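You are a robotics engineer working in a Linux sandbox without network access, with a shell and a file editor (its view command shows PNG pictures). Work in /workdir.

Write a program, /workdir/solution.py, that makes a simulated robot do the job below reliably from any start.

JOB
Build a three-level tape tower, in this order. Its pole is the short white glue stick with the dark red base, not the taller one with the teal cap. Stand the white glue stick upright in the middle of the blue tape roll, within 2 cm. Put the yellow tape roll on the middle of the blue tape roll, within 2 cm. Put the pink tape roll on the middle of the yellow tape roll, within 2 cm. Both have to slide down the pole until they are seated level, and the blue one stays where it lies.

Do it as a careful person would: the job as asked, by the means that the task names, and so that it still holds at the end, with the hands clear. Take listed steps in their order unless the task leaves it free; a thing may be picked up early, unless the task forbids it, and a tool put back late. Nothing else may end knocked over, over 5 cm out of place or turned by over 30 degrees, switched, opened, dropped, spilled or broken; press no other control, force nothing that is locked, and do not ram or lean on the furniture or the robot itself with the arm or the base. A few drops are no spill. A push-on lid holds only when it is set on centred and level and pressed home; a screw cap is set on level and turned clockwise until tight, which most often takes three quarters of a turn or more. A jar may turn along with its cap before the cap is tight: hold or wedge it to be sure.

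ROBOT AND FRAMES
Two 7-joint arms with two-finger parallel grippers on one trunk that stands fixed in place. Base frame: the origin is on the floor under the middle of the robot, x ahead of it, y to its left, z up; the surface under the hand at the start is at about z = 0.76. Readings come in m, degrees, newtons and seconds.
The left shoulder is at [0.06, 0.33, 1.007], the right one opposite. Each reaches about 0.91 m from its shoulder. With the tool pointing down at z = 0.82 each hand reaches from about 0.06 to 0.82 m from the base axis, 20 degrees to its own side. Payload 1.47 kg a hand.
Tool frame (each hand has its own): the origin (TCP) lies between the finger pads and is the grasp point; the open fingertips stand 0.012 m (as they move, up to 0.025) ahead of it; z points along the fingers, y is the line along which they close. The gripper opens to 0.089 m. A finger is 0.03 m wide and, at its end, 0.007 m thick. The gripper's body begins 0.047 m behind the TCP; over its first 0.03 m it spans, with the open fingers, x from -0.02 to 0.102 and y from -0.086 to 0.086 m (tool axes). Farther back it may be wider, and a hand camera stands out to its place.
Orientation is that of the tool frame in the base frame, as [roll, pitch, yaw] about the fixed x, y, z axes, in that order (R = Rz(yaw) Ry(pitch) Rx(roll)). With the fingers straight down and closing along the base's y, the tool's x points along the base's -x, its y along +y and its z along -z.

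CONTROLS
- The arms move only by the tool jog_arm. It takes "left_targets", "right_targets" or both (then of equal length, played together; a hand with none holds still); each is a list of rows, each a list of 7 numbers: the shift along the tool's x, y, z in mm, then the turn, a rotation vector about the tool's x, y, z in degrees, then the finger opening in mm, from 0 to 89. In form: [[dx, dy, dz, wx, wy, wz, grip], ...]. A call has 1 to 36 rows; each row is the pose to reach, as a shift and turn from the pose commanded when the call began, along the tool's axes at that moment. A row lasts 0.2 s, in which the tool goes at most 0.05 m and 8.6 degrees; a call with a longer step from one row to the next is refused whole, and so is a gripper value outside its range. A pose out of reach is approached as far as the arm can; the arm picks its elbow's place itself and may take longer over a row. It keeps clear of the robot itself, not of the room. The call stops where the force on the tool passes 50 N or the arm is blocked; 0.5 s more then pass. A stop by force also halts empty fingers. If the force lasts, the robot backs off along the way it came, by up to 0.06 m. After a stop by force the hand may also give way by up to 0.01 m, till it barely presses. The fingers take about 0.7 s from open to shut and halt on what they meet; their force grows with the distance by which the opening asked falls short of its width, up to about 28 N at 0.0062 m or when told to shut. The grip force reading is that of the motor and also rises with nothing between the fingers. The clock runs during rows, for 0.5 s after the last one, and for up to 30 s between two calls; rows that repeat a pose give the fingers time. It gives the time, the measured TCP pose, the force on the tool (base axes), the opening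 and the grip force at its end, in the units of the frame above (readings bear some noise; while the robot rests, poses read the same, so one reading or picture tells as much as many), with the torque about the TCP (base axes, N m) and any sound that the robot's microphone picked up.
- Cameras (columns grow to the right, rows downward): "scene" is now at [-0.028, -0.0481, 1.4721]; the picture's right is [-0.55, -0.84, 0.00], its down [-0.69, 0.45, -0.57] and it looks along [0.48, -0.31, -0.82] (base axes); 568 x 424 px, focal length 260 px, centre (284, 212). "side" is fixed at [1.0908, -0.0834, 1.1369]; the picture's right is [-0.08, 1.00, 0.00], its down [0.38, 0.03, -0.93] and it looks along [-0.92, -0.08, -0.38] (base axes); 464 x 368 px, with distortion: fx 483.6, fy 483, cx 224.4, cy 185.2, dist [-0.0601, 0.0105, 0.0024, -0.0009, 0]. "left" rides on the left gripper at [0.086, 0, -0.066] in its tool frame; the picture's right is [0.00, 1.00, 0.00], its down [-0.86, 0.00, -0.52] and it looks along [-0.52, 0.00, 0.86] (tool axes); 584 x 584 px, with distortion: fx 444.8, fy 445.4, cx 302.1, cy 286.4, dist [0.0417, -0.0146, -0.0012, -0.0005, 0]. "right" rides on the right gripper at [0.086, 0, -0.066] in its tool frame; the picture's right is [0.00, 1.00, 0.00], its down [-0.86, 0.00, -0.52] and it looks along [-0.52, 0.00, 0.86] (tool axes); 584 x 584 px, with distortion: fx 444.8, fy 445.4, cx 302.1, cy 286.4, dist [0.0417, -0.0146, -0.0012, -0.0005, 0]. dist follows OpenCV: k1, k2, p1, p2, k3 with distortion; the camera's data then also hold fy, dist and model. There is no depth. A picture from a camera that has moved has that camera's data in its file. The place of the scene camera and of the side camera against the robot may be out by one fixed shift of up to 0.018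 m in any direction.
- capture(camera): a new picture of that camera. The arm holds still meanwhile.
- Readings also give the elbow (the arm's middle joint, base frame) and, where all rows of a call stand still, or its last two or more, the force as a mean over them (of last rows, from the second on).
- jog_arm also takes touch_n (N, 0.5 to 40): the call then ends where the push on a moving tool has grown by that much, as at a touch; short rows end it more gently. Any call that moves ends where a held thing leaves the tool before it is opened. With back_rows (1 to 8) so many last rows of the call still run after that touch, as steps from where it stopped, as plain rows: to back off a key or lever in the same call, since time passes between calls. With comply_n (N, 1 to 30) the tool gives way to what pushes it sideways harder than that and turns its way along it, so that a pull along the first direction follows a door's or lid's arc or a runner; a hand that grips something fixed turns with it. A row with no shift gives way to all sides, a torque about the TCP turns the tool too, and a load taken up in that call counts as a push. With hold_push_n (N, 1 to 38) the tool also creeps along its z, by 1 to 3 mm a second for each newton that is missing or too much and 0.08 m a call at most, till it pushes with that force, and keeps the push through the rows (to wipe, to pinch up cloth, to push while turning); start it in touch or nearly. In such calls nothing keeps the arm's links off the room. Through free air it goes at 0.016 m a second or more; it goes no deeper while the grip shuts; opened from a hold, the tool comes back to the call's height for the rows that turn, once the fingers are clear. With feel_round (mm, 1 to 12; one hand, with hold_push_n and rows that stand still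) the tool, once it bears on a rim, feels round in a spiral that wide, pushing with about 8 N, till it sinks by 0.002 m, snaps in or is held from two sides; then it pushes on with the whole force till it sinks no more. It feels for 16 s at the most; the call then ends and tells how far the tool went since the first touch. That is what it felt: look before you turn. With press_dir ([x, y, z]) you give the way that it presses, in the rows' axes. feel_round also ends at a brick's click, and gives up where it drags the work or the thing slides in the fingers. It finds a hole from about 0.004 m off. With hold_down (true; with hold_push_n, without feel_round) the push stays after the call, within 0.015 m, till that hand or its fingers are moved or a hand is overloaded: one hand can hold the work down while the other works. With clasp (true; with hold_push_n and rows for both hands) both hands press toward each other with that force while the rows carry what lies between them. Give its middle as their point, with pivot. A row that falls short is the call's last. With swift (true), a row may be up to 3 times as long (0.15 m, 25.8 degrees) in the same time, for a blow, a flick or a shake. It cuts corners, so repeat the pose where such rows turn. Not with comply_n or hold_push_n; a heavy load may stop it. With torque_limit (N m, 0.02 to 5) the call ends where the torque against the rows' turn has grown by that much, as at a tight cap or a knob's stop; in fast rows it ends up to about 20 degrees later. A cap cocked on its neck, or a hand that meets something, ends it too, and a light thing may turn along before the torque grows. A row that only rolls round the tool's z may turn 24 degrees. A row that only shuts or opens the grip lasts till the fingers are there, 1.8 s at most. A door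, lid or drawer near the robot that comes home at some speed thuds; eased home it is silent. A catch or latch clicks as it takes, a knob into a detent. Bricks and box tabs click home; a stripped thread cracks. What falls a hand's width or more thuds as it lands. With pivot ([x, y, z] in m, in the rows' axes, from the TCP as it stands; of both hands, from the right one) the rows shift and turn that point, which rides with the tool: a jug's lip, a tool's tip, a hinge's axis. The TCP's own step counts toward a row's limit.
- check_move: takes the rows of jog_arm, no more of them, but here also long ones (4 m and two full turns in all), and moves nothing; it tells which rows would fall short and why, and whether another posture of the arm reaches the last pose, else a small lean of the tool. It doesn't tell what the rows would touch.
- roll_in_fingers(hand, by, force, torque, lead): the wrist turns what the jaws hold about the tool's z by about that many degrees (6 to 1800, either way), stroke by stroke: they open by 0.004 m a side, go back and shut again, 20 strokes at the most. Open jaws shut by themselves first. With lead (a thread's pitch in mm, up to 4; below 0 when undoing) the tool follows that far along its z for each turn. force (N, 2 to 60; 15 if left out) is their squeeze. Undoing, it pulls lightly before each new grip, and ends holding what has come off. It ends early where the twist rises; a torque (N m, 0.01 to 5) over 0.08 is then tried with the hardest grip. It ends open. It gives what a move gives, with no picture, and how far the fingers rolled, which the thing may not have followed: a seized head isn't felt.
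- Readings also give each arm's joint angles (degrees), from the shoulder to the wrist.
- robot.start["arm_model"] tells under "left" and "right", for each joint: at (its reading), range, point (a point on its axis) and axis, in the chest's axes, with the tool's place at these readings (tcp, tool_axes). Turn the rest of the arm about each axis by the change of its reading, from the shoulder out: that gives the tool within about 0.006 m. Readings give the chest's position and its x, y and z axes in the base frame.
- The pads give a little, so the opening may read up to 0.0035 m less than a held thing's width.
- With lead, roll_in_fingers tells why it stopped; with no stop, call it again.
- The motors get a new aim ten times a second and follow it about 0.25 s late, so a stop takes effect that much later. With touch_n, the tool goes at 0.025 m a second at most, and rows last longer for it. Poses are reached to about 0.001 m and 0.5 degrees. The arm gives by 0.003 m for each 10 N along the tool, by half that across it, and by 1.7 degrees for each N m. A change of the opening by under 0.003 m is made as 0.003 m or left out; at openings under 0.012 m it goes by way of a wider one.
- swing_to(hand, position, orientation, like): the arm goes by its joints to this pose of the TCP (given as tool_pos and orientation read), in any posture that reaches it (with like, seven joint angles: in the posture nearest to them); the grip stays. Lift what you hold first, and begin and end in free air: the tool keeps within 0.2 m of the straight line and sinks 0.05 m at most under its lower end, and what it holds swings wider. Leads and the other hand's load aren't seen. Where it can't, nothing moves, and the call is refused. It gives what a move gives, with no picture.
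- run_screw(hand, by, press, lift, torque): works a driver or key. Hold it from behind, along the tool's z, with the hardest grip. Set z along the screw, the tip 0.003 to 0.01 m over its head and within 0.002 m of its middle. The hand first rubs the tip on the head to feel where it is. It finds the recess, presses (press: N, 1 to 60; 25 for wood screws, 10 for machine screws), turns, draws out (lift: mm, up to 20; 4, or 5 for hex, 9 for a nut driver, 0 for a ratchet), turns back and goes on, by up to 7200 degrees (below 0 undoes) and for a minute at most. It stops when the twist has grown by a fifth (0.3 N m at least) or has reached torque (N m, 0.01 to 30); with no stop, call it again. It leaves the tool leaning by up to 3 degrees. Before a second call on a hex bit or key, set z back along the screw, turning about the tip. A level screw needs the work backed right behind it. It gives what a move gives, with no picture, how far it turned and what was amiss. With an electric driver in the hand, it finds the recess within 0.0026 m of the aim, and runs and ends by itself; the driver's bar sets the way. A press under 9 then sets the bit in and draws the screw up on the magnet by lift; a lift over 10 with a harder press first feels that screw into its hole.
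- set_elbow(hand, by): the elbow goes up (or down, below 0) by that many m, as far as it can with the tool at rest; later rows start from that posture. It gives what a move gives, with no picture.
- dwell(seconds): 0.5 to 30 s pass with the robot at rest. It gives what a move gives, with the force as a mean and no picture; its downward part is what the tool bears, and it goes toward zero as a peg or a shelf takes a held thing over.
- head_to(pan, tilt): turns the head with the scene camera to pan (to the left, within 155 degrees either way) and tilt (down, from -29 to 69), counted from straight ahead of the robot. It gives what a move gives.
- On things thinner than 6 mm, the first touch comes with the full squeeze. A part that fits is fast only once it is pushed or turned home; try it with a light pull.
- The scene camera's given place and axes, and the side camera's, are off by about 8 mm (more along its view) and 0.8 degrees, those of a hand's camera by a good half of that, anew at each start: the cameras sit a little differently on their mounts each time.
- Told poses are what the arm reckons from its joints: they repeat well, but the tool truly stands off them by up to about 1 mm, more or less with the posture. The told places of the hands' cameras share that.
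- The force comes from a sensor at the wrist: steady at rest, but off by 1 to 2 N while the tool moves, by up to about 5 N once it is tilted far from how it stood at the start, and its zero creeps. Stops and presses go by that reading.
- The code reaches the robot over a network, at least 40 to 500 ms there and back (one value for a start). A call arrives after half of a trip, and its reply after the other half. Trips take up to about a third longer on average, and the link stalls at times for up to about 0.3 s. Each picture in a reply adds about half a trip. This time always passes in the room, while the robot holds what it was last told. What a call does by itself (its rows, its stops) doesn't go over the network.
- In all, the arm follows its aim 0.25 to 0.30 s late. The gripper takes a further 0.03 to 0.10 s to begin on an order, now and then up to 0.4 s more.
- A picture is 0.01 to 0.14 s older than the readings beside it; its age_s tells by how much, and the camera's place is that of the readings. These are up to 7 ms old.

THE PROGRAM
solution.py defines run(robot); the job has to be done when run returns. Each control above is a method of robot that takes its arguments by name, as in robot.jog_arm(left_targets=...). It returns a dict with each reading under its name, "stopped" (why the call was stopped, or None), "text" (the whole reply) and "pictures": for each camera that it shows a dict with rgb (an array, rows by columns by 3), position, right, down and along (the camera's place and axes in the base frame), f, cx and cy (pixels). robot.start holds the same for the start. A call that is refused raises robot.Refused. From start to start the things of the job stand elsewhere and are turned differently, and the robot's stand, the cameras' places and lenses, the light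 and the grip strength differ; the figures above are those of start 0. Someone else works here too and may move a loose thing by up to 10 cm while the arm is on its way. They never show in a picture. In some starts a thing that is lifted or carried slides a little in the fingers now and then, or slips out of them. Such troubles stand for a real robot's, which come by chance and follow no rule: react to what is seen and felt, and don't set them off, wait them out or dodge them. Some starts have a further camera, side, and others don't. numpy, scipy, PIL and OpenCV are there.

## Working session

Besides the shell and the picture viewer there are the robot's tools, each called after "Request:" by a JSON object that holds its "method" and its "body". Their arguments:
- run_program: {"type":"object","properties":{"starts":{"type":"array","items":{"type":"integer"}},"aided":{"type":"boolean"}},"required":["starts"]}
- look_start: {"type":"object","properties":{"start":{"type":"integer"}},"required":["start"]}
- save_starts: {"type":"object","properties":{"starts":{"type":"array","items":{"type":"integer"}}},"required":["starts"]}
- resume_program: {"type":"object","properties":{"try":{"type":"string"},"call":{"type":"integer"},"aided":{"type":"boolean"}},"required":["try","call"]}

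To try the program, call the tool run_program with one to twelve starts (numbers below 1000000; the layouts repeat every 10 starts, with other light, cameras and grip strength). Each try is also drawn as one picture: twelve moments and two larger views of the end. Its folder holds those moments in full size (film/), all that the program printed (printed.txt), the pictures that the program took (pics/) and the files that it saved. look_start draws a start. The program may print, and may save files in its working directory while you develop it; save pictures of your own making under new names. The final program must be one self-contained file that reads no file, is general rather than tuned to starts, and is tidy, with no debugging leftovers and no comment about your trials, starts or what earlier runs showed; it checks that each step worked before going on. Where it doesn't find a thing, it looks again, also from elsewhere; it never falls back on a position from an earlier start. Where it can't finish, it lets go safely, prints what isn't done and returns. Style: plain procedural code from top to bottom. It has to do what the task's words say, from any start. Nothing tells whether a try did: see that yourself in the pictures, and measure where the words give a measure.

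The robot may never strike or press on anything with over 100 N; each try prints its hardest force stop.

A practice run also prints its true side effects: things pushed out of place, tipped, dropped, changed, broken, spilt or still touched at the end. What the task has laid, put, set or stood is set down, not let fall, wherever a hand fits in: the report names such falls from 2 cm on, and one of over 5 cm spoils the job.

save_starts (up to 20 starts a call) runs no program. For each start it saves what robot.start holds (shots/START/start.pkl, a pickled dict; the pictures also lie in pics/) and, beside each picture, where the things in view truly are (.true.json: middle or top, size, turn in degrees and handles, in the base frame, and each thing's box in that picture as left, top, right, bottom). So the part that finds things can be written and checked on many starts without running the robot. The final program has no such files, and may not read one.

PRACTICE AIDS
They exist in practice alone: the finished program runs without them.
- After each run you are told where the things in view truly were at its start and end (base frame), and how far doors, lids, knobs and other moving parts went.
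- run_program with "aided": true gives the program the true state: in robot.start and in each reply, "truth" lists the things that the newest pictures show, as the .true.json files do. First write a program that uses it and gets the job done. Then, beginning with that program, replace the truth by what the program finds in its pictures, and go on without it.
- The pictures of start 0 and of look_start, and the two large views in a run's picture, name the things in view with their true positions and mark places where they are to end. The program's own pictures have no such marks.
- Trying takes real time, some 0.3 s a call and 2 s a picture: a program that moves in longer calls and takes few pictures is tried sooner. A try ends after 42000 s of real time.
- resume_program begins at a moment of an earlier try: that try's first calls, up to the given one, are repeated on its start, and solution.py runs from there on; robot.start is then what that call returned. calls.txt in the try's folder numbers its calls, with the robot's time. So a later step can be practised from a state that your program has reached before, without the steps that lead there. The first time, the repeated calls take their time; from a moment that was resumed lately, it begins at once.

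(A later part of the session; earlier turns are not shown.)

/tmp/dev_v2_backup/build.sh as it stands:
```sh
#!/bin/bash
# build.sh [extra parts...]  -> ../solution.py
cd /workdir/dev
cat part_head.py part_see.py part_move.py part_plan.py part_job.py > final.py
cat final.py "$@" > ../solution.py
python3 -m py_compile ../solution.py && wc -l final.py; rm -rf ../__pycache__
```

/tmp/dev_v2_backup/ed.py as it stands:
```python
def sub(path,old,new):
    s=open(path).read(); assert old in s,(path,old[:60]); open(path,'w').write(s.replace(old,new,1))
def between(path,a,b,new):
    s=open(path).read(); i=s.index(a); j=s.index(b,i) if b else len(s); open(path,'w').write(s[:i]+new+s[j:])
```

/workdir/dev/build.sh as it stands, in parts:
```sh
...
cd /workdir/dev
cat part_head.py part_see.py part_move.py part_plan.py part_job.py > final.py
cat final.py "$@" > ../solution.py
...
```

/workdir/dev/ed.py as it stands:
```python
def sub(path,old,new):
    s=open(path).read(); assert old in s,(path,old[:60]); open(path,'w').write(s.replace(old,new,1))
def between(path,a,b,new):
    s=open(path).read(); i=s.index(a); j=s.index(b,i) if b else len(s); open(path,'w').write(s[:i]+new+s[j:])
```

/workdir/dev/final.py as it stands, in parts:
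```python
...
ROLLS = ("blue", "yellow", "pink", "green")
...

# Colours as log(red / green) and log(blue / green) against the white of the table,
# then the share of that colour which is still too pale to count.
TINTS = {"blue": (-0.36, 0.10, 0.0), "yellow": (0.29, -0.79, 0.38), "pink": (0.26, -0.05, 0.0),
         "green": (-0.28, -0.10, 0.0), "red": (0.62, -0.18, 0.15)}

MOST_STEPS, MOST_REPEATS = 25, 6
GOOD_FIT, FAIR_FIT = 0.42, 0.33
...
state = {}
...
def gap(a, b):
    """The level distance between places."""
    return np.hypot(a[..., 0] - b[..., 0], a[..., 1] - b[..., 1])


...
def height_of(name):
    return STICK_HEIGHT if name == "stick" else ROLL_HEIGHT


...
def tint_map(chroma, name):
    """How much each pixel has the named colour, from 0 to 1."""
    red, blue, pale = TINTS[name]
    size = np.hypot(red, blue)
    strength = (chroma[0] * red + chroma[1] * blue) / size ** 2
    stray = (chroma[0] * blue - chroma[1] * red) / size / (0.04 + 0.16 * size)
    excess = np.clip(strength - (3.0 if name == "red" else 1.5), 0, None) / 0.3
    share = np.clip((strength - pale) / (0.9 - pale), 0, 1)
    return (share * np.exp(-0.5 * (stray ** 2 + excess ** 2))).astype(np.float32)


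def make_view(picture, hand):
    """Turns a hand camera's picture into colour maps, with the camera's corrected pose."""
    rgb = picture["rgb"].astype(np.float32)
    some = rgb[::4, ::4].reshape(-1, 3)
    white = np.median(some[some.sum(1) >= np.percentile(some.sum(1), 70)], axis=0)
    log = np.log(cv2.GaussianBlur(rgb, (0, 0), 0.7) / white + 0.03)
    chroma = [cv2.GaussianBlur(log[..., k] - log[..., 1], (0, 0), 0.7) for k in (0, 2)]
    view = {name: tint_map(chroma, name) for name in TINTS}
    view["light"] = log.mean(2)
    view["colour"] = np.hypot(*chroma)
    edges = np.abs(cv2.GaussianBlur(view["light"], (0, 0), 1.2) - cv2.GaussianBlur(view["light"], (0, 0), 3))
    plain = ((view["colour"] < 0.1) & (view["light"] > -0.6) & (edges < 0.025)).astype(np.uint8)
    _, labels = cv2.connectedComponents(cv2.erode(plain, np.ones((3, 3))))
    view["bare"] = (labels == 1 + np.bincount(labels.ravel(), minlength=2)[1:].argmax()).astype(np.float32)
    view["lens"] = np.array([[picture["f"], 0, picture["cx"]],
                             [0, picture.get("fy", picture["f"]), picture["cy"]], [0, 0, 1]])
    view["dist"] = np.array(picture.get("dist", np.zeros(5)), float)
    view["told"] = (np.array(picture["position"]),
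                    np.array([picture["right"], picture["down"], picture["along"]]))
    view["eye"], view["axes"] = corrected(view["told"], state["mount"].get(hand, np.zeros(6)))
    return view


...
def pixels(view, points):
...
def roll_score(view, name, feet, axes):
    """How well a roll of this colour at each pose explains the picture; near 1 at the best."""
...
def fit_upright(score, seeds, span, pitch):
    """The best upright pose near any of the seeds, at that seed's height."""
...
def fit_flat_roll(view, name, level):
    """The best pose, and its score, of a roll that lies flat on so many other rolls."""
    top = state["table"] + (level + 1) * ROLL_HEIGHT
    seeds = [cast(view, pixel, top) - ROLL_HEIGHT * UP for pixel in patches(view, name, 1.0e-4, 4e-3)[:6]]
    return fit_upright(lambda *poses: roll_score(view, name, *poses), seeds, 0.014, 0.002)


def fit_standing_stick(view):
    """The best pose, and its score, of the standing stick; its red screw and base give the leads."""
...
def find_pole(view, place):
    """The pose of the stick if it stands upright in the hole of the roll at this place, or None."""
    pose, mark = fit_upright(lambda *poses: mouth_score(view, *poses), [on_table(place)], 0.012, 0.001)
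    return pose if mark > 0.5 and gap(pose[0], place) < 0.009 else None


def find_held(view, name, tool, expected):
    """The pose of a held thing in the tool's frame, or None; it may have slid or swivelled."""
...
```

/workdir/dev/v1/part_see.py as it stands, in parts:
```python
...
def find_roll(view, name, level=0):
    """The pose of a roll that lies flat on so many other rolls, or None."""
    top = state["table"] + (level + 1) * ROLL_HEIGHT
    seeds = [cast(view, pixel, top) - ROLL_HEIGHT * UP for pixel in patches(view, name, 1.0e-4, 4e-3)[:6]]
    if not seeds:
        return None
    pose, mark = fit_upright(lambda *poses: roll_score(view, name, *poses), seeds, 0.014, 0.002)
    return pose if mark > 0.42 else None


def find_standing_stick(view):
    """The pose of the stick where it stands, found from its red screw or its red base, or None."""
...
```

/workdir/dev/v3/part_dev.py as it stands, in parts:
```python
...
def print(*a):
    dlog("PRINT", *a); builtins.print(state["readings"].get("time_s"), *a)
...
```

```bash
cd /workdir/dev; cp final.py old_final.py; cat > e3.py <<'EOF'
from ed import *
S='part_see.py'
sub(S,'''def make_view(picture, hand):
    """Turns a hand camera's picture into colour maps, with the camera's corrected pose."""
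    rgb = picture["rgb"].astype(np.float32)
    some = rgb[::4, ::4].reshape(-1, 3)
    white = np.median(some[some.sum(1) >= np.percentile(some.sum(1), 70)], axis=0)
    log = np.log(cv2.GaussianBlur(rgb, (0, 0), 0.7) / white + 0.03)
''','''def white_balanced(rgb):
    """The picture against the white of the table; where that is burnt out, the grey fingers tell the cast."""
    some = rgb[::4, ::4].reshape(-1, 3)
    white = np.median(some[some.sum(1) >= np.percentile(some.sum(1), 70)], axis=0)
    if white.max() > 248:
        low = some[2 * len(some) // 3:]
        grey = low[low.sum(1) <= np.percentile(low.sum(1), 15)].mean(0) + 0.5
        white = white[1] * (grey / grey[1]) ** 0.6 * [0.99, 1.0, 1.02]
    scaled = (rgb / white).astype(np.float32)
    return np.where(rgb > 250, scaled.max(2, keepdims=True), scaled)


def make_view(picture, hand):
    """Turns a hand camera's picture into colour maps, with the camera's corrected pose."""
    log = np.log(cv2.GaussianBlur(white_balanced(picture["rgb"].astype(np.float32)), (0, 0), 0.7) + 0.03)
''')
sub(S,'''    """The best pose, and its score, of a roll that lies flat on so many other rolls."""''',
'''    """The best pose, and its score, of a roll that lies flat on so many others; no other colour may fit it better."""''')
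sub(S,'''    return fit_upright(lambda *poses: roll_score(view, name, *poses), seeds, 0.014, 0.002)
''','''    pose, mark = fit_upright(lambda *poses: roll_score(view, name, *poses), seeds, 0.014, 0.002)
    if pose is None or max(ROLLS, key=lambda colour: roll_score(view, colour, pose[0][None], pose[1][None])) != name:
        return None, 0.0
    return pose, mark
''')
EOF
python3 e3.py; ./build.sh part_dev.py
cat > t15.py <<'EOF'
# regression of the finders on logged pictures, as taken and with made-up overexposure and cast
import pickle,glob,sys,numpy as np,collections,importlib
F=importlib.import_module(sys.argv[1]); gain=float(sys.argv[2]); only=sys.argv[3:] 
rng=np.random.default_rng(0); seen=set(); R=collections.defaultdict(list); bad=[]
short=lambda t:{"empty glue stick":"stick"}.get(t["name"],t["name"].replace(" washi tape",""))
for d in sorted(glob.glob('/workdir/runs/0*/log.pkl'),reverse=True):
    st=d.split('start')[1].split('/')[0]
    if st in seen or (only and st not in only): continue
    seen.add(st); L=pickle.load(open(d,'rb')); S=pickle.load(open(d.replace('log','state'),'rb')) if glob.glob(d.replace('log','state')) else None
    if not S or not S.get('mount'): continue
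    cast=np.exp([rng.normal(0,.04),0,rng.normal(0,.04)])
    for i,e in enumerate(L):
        if (not only and rng.random()>0.3) or not e['truth']: continue
        pic=dict(e['pic']); rgb=pic['rgb'].astype(float)
        if gain>0:
            w=np.percentile(rgb[...,1],80)
            if w>245: continue
            rgb=np.clip(rgb*cast*gain*255/w,0,255)
        pic['rgb']=rgb
        F.state.update(table=S['table'],mount=S['mount'],where={},built=[])
        v=F.make_view(pic,e['hand']); T={short(t):t for t in e['truth']}
        if e['load']:
            h=F.find_held(v,e['load'],e['pose'],e['held'])
            if e['load'] in T:
                err=np.nan if h is None else np.linalg.norm((e['pose'][0]+e['pose'][1]@(h[0]+F.height_of(e['load'])/2*h[1])-T[e['load']]['centre'])[:2])
                R['held '+e['load']].append((err,1))
                if not err<0.003: bad.append((d[14:-8],i,'held',e['load'],round(err,4)))
        for n in ('stick',*F.ROLLS):
            if n==e['load'] or 'look_at' not in e['tag'] and 'calib' not in e['tag'] and 'take' not in e['tag']: continue
            t=T.get(n)
            if n=='stick' and 'stick' in e['built']:
                if t and 'inspect' in e['tag'] and 'blue' in T and F.gap(np.array(t['centre']),np.array(T['blue']['centre']))<.008:
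                    p=F.find_pole(v,np.array(T['blue']['centre'])); R['pole'].append((np.nan if p is None else F.gap(p[0],np.array(t['centre'])),1))
                continue
            lvl=0 if t is None or n=='stick' else int(round((t['centre'][2]-.7675)/.015))
            pose,mark=F.fit_standing_stick(v) if n=='stick' else F.fit_flat_roll(v,n,lvl)
            err=np.nan if pose is None or t is None else F.gap(pose[0],np.array(t['centre']))
            if mark>F.GOOD_FIT and not err<0.02:
                R['false '+n].append((0,mark)); bad.append((d[14:-8],i,'false',n,round(mark,2),t is None)); continue
            if t is None or (t.get('tilt') or 0)>5: continue
            c=np.array(t['centre']); u,w_=F.pixels(v,c[None,None]); 
            covered=any(o!=n and o in F.ROLLS and F.gap(np.array(T[o]['centre']),c)<.02 and T[o]['centre'][2]>c[2]-.02*(n=='stick') for o in T)
            if 100<u[0,0]<490 and 70<w_[0,0]<350 and not covered:
                R[n].append((err if mark>F.GOOD_FIT else np.nan,mark))
                if mark<=F.GOOD_FIT: bad.append((d[14:-8],i,'miss',n,round(mark,2)))
for k,v in sorted(R.items()):
    v=np.array(v,float); print(f'{k:12} n {len(v):4} missed {np.isnan(v[:,0]).sum():3} err95 {np.nanpercentile(v[:,0],95)*1000:.1f} score 2/50% {np.percentile(v[:,1],[2,50]).round(2)}')
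print(bad[:14],len(bad))
EOF
(python3 t15.py old_final 0 63 > /tmp/a.txt 2>&1 & python3 t15.py final 0 63 > /tmp/b.txt 2>&1; wait); cat /tmp/a.txt /tmp/b.txt
(python3 t15.py old_final 1.12 > /tmp/a.txt 2>&1 & python3 t15.py final 1.12 > /tmp/b.txt 2>&1; wait); cat /tmp/a.txt /tmp/b.txt
```

```text
1083 final.py
blue         n   20 missed   0 err95 2.8 score 2/50% [0.58 0.97]
false blue   n   18 missed   0 err95 0.0 score 2/50% [0.44 0.5 ]
green        n   13 missed   0 err95 3.0 score 2/50% [0.57 0.93]
held pink    n    3 missed   0 err95 0.9 score 2/50% [1. 1.]
held stick   n    4 missed   0 err95 0.8 score 2/50% [1. 1.]
held yellow  n    3 missed   0 err95 1.1 score 2/50% [1. 1.]
pink         n   36 missed  17 err95 3.5 score 2/50% [0.   0.52]
pole         n    2 missed   0 err95 1.0 score 2/50% [1. 1.]
stick        n   18 missed   3 err95 3.7 score 2/50% [0.4  0.53]
yellow       n   12 missed   0 err95 3.2 score 2/50% [0.55 0.79]
[('017_start63', 7, 'false', 'blue', 0.45, False), ('017_start63', 7, 'miss', 'pink', 0.0), ('017_start63', 8, 'miss', 'pink', 0.0), ('017_start63', 10, 'miss', 'pink', 0.0), ('017_start63', 12, 'miss', 'pink', 0.0), ('017_start63', 24, 'miss', 'stick', 0.42), ('017_start63', 25, 'false', 'blue', 0.54, False), ('017_start63', 26, 'false', 'blue', 0.49, False), ('017_start63', 35, 'false', 'blue', 0.47, False), ('017_start63', 35, 'miss', 'pink', 0.0), ('017_start63', 36, 'miss', 'pink', 0.0), ('017_start63', 37, 'miss', 'pink', 0.0), ('017_start63', 40, 'false', 'blue', 0.52, False), ('017_start63', 41, 'false', 'blue', 0.5, False)] 38
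blue         n   20 missed   0 err95 2.8 score 2/50% [0.67 0.99]
green        n   13 missed   0 err95 2.7 score 2/50% [0.93 0.96]
held pink    n    3 missed   0 err95 0.9 score 2/50% [1. 1.]
held stick   n    4 missed   0 err95 0.8 score 2/50% [1. 1.]
held yellow  n    3 missed   0 err95 1.1 score 2/50% [1. 1.]
pink         n   36 missed   2 err95 3.7 score 2/50% [0.   0.76]
pole         n    2 missed   0 err95 1.0 score 2/50% [1. 1.]
stick        n   18 missed   0 err95 3.6 score 2/50% [0.47 0.54]
yellow       n   12 missed   0 err95 3.1 score 2/50% [0.66 0.96]
[('017_start63', 12, 'miss', 'pink', 0.0), ('017_start63', 90, 'miss', 'pink', 0.0)] 2
blue         n   78 missed   8 err95 1.4 score 2/50% [0.05 0.75]
false blue   n   29 missed   0 err95 0.0 score 2/50% [0.5  0.63]
green        n   40 missed   8 err95 1.2 score 2/50% [0.   0.79]
held pink    n   24 missed   2 err95 1.6 score 2/50% [1. 1.]
held stick   n   32 missed   0 err95 2.4 score 2/50% [1. 1.]
held yellow  n   25 missed   0 err95 1.8 score 2/50% [1. 1.]
pink         n   71 missed  18 err95 1.8 score 2/50% [0.08 0.56]
pole         n    7 missed   0 err95 1.1 score 2/50% [1. 1.]
stick        n   55 missed   2 err95 2.0 score 2/50% [0.42 0.57]
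yellow       n   52 missed   0 err95 1.7 score 2/50% [0.6  0.91]
[('017_start69', 18, 'false', 'blue', 0.51, False), ('017_start69', 19, 'false', 'blue', 0.57, False), ('017_start63', 3, 'false', 'blue', 0.85, False), ('017_start63', 3, 'miss', 'green', 0.0), ('017_start63', 15, 'false', 'blue', 0.85, False), ('017_start63', 15, 'miss', 'green', 0.0), ('017_start63', 16, 'false', 'blue', 0.68, False), ('017_start63', 18, 'miss', 'stick', 0.42), ('017_start63', 18, 'miss', 'blue', 0.1), ('017_start63', 19, 'miss', 'blue', 0.11), ('017_start63', 70, 'miss', 'blue', 0.13), ('017_start63', 91, 'miss', 'blue', 0.1), ('017_start63', 123, 'held', 'pink', nan), ('013_start56', 1, 'false', 'blue', 0.58, False)] 67
blue         n   81 missed   0 err95 1.4 score 2/50% [0.57 0.94]
green        n   40 missed   0 err95 1.5 score 2/50% [0.86 0.94]
held pink    n   24 missed   0 err95 1.2 score 2/50% [1. 1.]
held stick   n   32 missed   0 err95 2.3 score 2/50% [1. 1.]
held yellow  n   25 missed   0 err95 1.8 score 2/50% [1. 1.]
pink         n   71 missed   7 err95 1.8 score 2/50% [0.35 0.63]
pole         n    7 missed   0 err95 1.1 score 2/50% [1. 1.]
stick        n   55 missed   1 err95 2.0 score 2/50% [0.45 0.57]
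yellow       n   52 missed   0 err95 1.7 score 2/50% [0.61 0.93]
[('013_start53', 7, 'miss', 'pink', 0.36), ('011_start43', 43, 'miss', 'pink', 0.35), ('009_start24', 32, 'held', 'stick', np.float64(0.0041)), ('009_start22', 6, 'miss', 'pink', 0.41), ('009_start22', 8, 'miss', 'pink', 0.4), ('009_start22', 9, 'miss', 'pink', 0.34), ('009_start22', 15, 'miss', 'pink', 0.37), ('008_start18', 5, 'miss', 'stick', 0.41), ('008_start17', 24, 'miss', 'pink', 0.0)] 9
```

```bash
cd /workdir/dev; cp final.py old_final.py; cat > e4.py <<'EOF'
from ed import *
S,H='part_see.py','part_head.py'
between(H,"# Colours as log","MOST_STEPS",'''# Colours as log(red / green) and log(blue / green) against the white of the table,
# then the shares of that colour from which it begins to count and counts in full.
TINTS = {"blue": (-0.36, 0.10, 0.0, 0.9), "yellow": (0.29, -0.79, 0.38, 0.9), "pink": (0.26, -0.05, 0.0, 0.65),
         "green": (-0.28, -0.10, 0.0, 0.9), "red": (0.62, -0.18, 0.15, 0.9)}

''')
sub(S,"red, blue, pale = TINTS[name]","red, blue, pale, full = TINTS[name]")
sub(S,"(0.9 - pale)","(full - pale)")
EOF
python3 e4.py; ./build.sh part_dev.py
(python3 t15.py final 1.12 > /tmp/a.txt 2>&1 & python3 t15.py final 0 63 > /tmp/b.txt 2>&1; wait); grep -E "pink|false|^\[" /tmp/a.txt /tmp/b.txt
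(python3 t15.py old_final 0 > /tmp/a.txt 2>&1 & python3 t15.py final 0 > /tmp/b.txt 2>&1; wait); cat /tmp/a.txt /tmp/b.txt
```

```text
1083 final.py
/tmp/a.txt:held pink    n   24 missed   0 err95 1.5 score 2/50% [1. 1.]
/tmp/a.txt:pink         n   71 missed   4 err95 1.8 score 2/50% [0.41 0.76]
/tmp/a.txt:[('013_start53', 7, 'miss', 'pink', 0.42), ('011_start43', 43, 'miss', 'pink', 0.41), ('009_start24', 32, 'held', 'stick', np.float64(0.0041)), ('009_start22', 9, 'miss', 'pink', 0.38), ('008_start18', 5, 'miss', 'stick', 0.41), ('008_start17', 24, 'miss', 'pink', 0.41)] 6
/tmp/b.txt:held pink    n    3 missed   0 err95 0.9 score 2/50% [1. 1.]
/tmp/b.txt:pink         n   36 missed   1 err95 3.7 score 2/50% [0.37 0.89]
/tmp/b.txt:[('017_start63', 90, 'miss', 'pink', 0.0)] 1
blue         n   91 missed   0 err95 1.8 score 2/50% [0.6  0.96]
green        n   44 missed   0 err95 2.5 score 2/50% [0.89 0.96]
held pink    n   24 missed   0 err95 1.2 score 2/50% [1. 1.]
held stick   n   33 missed   0 err95 2.3 score 2/50% [1. 1.]
held yellow  n   26 missed   0 err95 1.7 score 2/50% [1. 1.]
pink         n   82 missed   1 err95 3.1 score 2/50% [0.6  0.91]
pole         n    9 missed   0 err95 1.2 score 2/50% [1. 1.]
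stick        n   60 missed   0 err95 2.9 score 2/50% [0.44 0.57]
yellow       n   58 missed   0 err95 2.1 score 2/50% [0.61 0.97]
[('017_start63', 12, 'miss', 'pink', 0.0), ('009_start24', 32, 'held', 'stick', np.float64(0.0039))] 2
blue         n   91 missed   0 err95 1.8 score 2/50% [0.6  0.96]
green        n   44 missed   0 err95 2.5 score 2/50% [0.89 0.96]
held pink    n   24 missed   0 err95 1.1 score 2/50% [1. 1.]
held stick   n   33 missed   0 err95 2.3 score 2/50% [1. 1.]
held yellow  n   26 missed   0 err95 1.7 score 2/50% [1. 1.]
pink         n   82 missed   0 err95 3.2 score 2/50% [0.65 0.88]
pole         n    9 missed   0 err95 1.2 score 2/50% [1. 1.]
stick        n   60 missed   0 err95 2.9 score 2/50% [0.44 0.57]
yellow       n   58 missed   0 err95 2.1 score 2/50% [0.61 0.97]
[('009_start24', 32, 'held', 'stick', np.float64(0.0039))] 1
```

```bash
cd /workdir/dev; python3 - <<'EOF'
from ed import *
sub('t15.py',"        pic['rgb']=rgb\n","""        import os,cv2
        B,N=float(os.environ.get('B',0)),float(os.environ.get('N',0))
        if B: rgb=cv2.GaussianBlur(rgb,(0,0),B)
        if N: rgb=np.clip(rgb+np.random.default_rng(i).normal(0,N,rgb.shape),0,255)
        pic['rgb']=rgb
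""")
EOF
(B=1.2 python3 t15.py final 0 > /tmp/a.txt 2>&1 & N=5 python3 t15.py final 0.6 > /tmp/b.txt 2>&1; wait); cat /tmp/a.txt /tmp/b.txt; tail -c 300 ../solution.py
```

```text
blue         n   91 missed   0 err95 1.9 score 2/50% [0.56 0.85]
green        n   44 missed   0 err95 2.4 score 2/50% [0.8  0.86]
held pink    n   24 missed   0 err95 1.1 score 2/50% [1. 1.]
held stick   n   33 missed   0 err95 2.6 score 2/50% [1. 1.]
held yellow  n   26 missed   0 err95 1.9 score 2/50% [1. 1.]
pink         n   82 missed   0 err95 3.2 score 2/50% [0.58 0.79]
pole         n    9 missed   0 err95 1.2 score 2/50% [1. 1.]
stick        n   60 missed   7 err95 2.7 score 2/50% [0.35 0.52]
yellow       n   58 missed   0 err95 2.3 score 2/50% [0.53 0.84]
[('017_start63', 84, 'miss', 'stick', 0.38), ('017_start60', 5, 'miss', 'stick', 0.37), ('013_start56', 0, 'miss', 'stick', 0.4), ('012_start47', 0, 'miss', 'stick', 0.35), ('009_start24', 32, 'held', 'stick', np.float64(0.0035)), ('008_start18', 5, 'miss', 'stick', 0.33), ('008_start16', 0, 'miss', 'stick', 0.41), ('007_start7', 0, 'miss', 'stick', 0.37)] 8
blue         n   81 missed   0 err95 1.3 score 2/50% [0.58 0.93]
green        n   40 missed   0 err95 1.5 score 2/50% [0.88 0.94]
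held pink    n   24 missed   0 err95 1.2 score 2/50% [1. 1.]
held stick   n   32 missed   0 err95 2.4 score 2/50% [1. 1.]
held yellow  n   25 missed   0 err95 1.9 score 2/50% [1. 1.]
pink         n   71 missed   0 err95 1.7 score 2/50% [0.68 0.85]
pole         n    7 missed   0 err95 1.0 score 2/50% [1. 1.]
stick        n   55 missed   1 err95 2.1 score 2/50% [0.45 0.57]
yellow       n   52 missed   0 err95 1.6 score 2/50% [0.61 0.96]
[('009_start24', 32, 'held', 'stick', np.float64(0.0032)), ('008_start18', 5, 'miss', 'stick', 0.42)] 2
wer", "fit_tipped"):
    _trace(_n)
_run = run
def run(robot):
    try:
        _run(_Spy(robot))
    finally:
        pickle.dump(DEV["log"], open("log.pkl", "wb"))
        pickle.dump({k: v for k, v in state.items() if k in ("relief", "where", "mount", "table", "built")}, open("state.pkl", "wb"))
```

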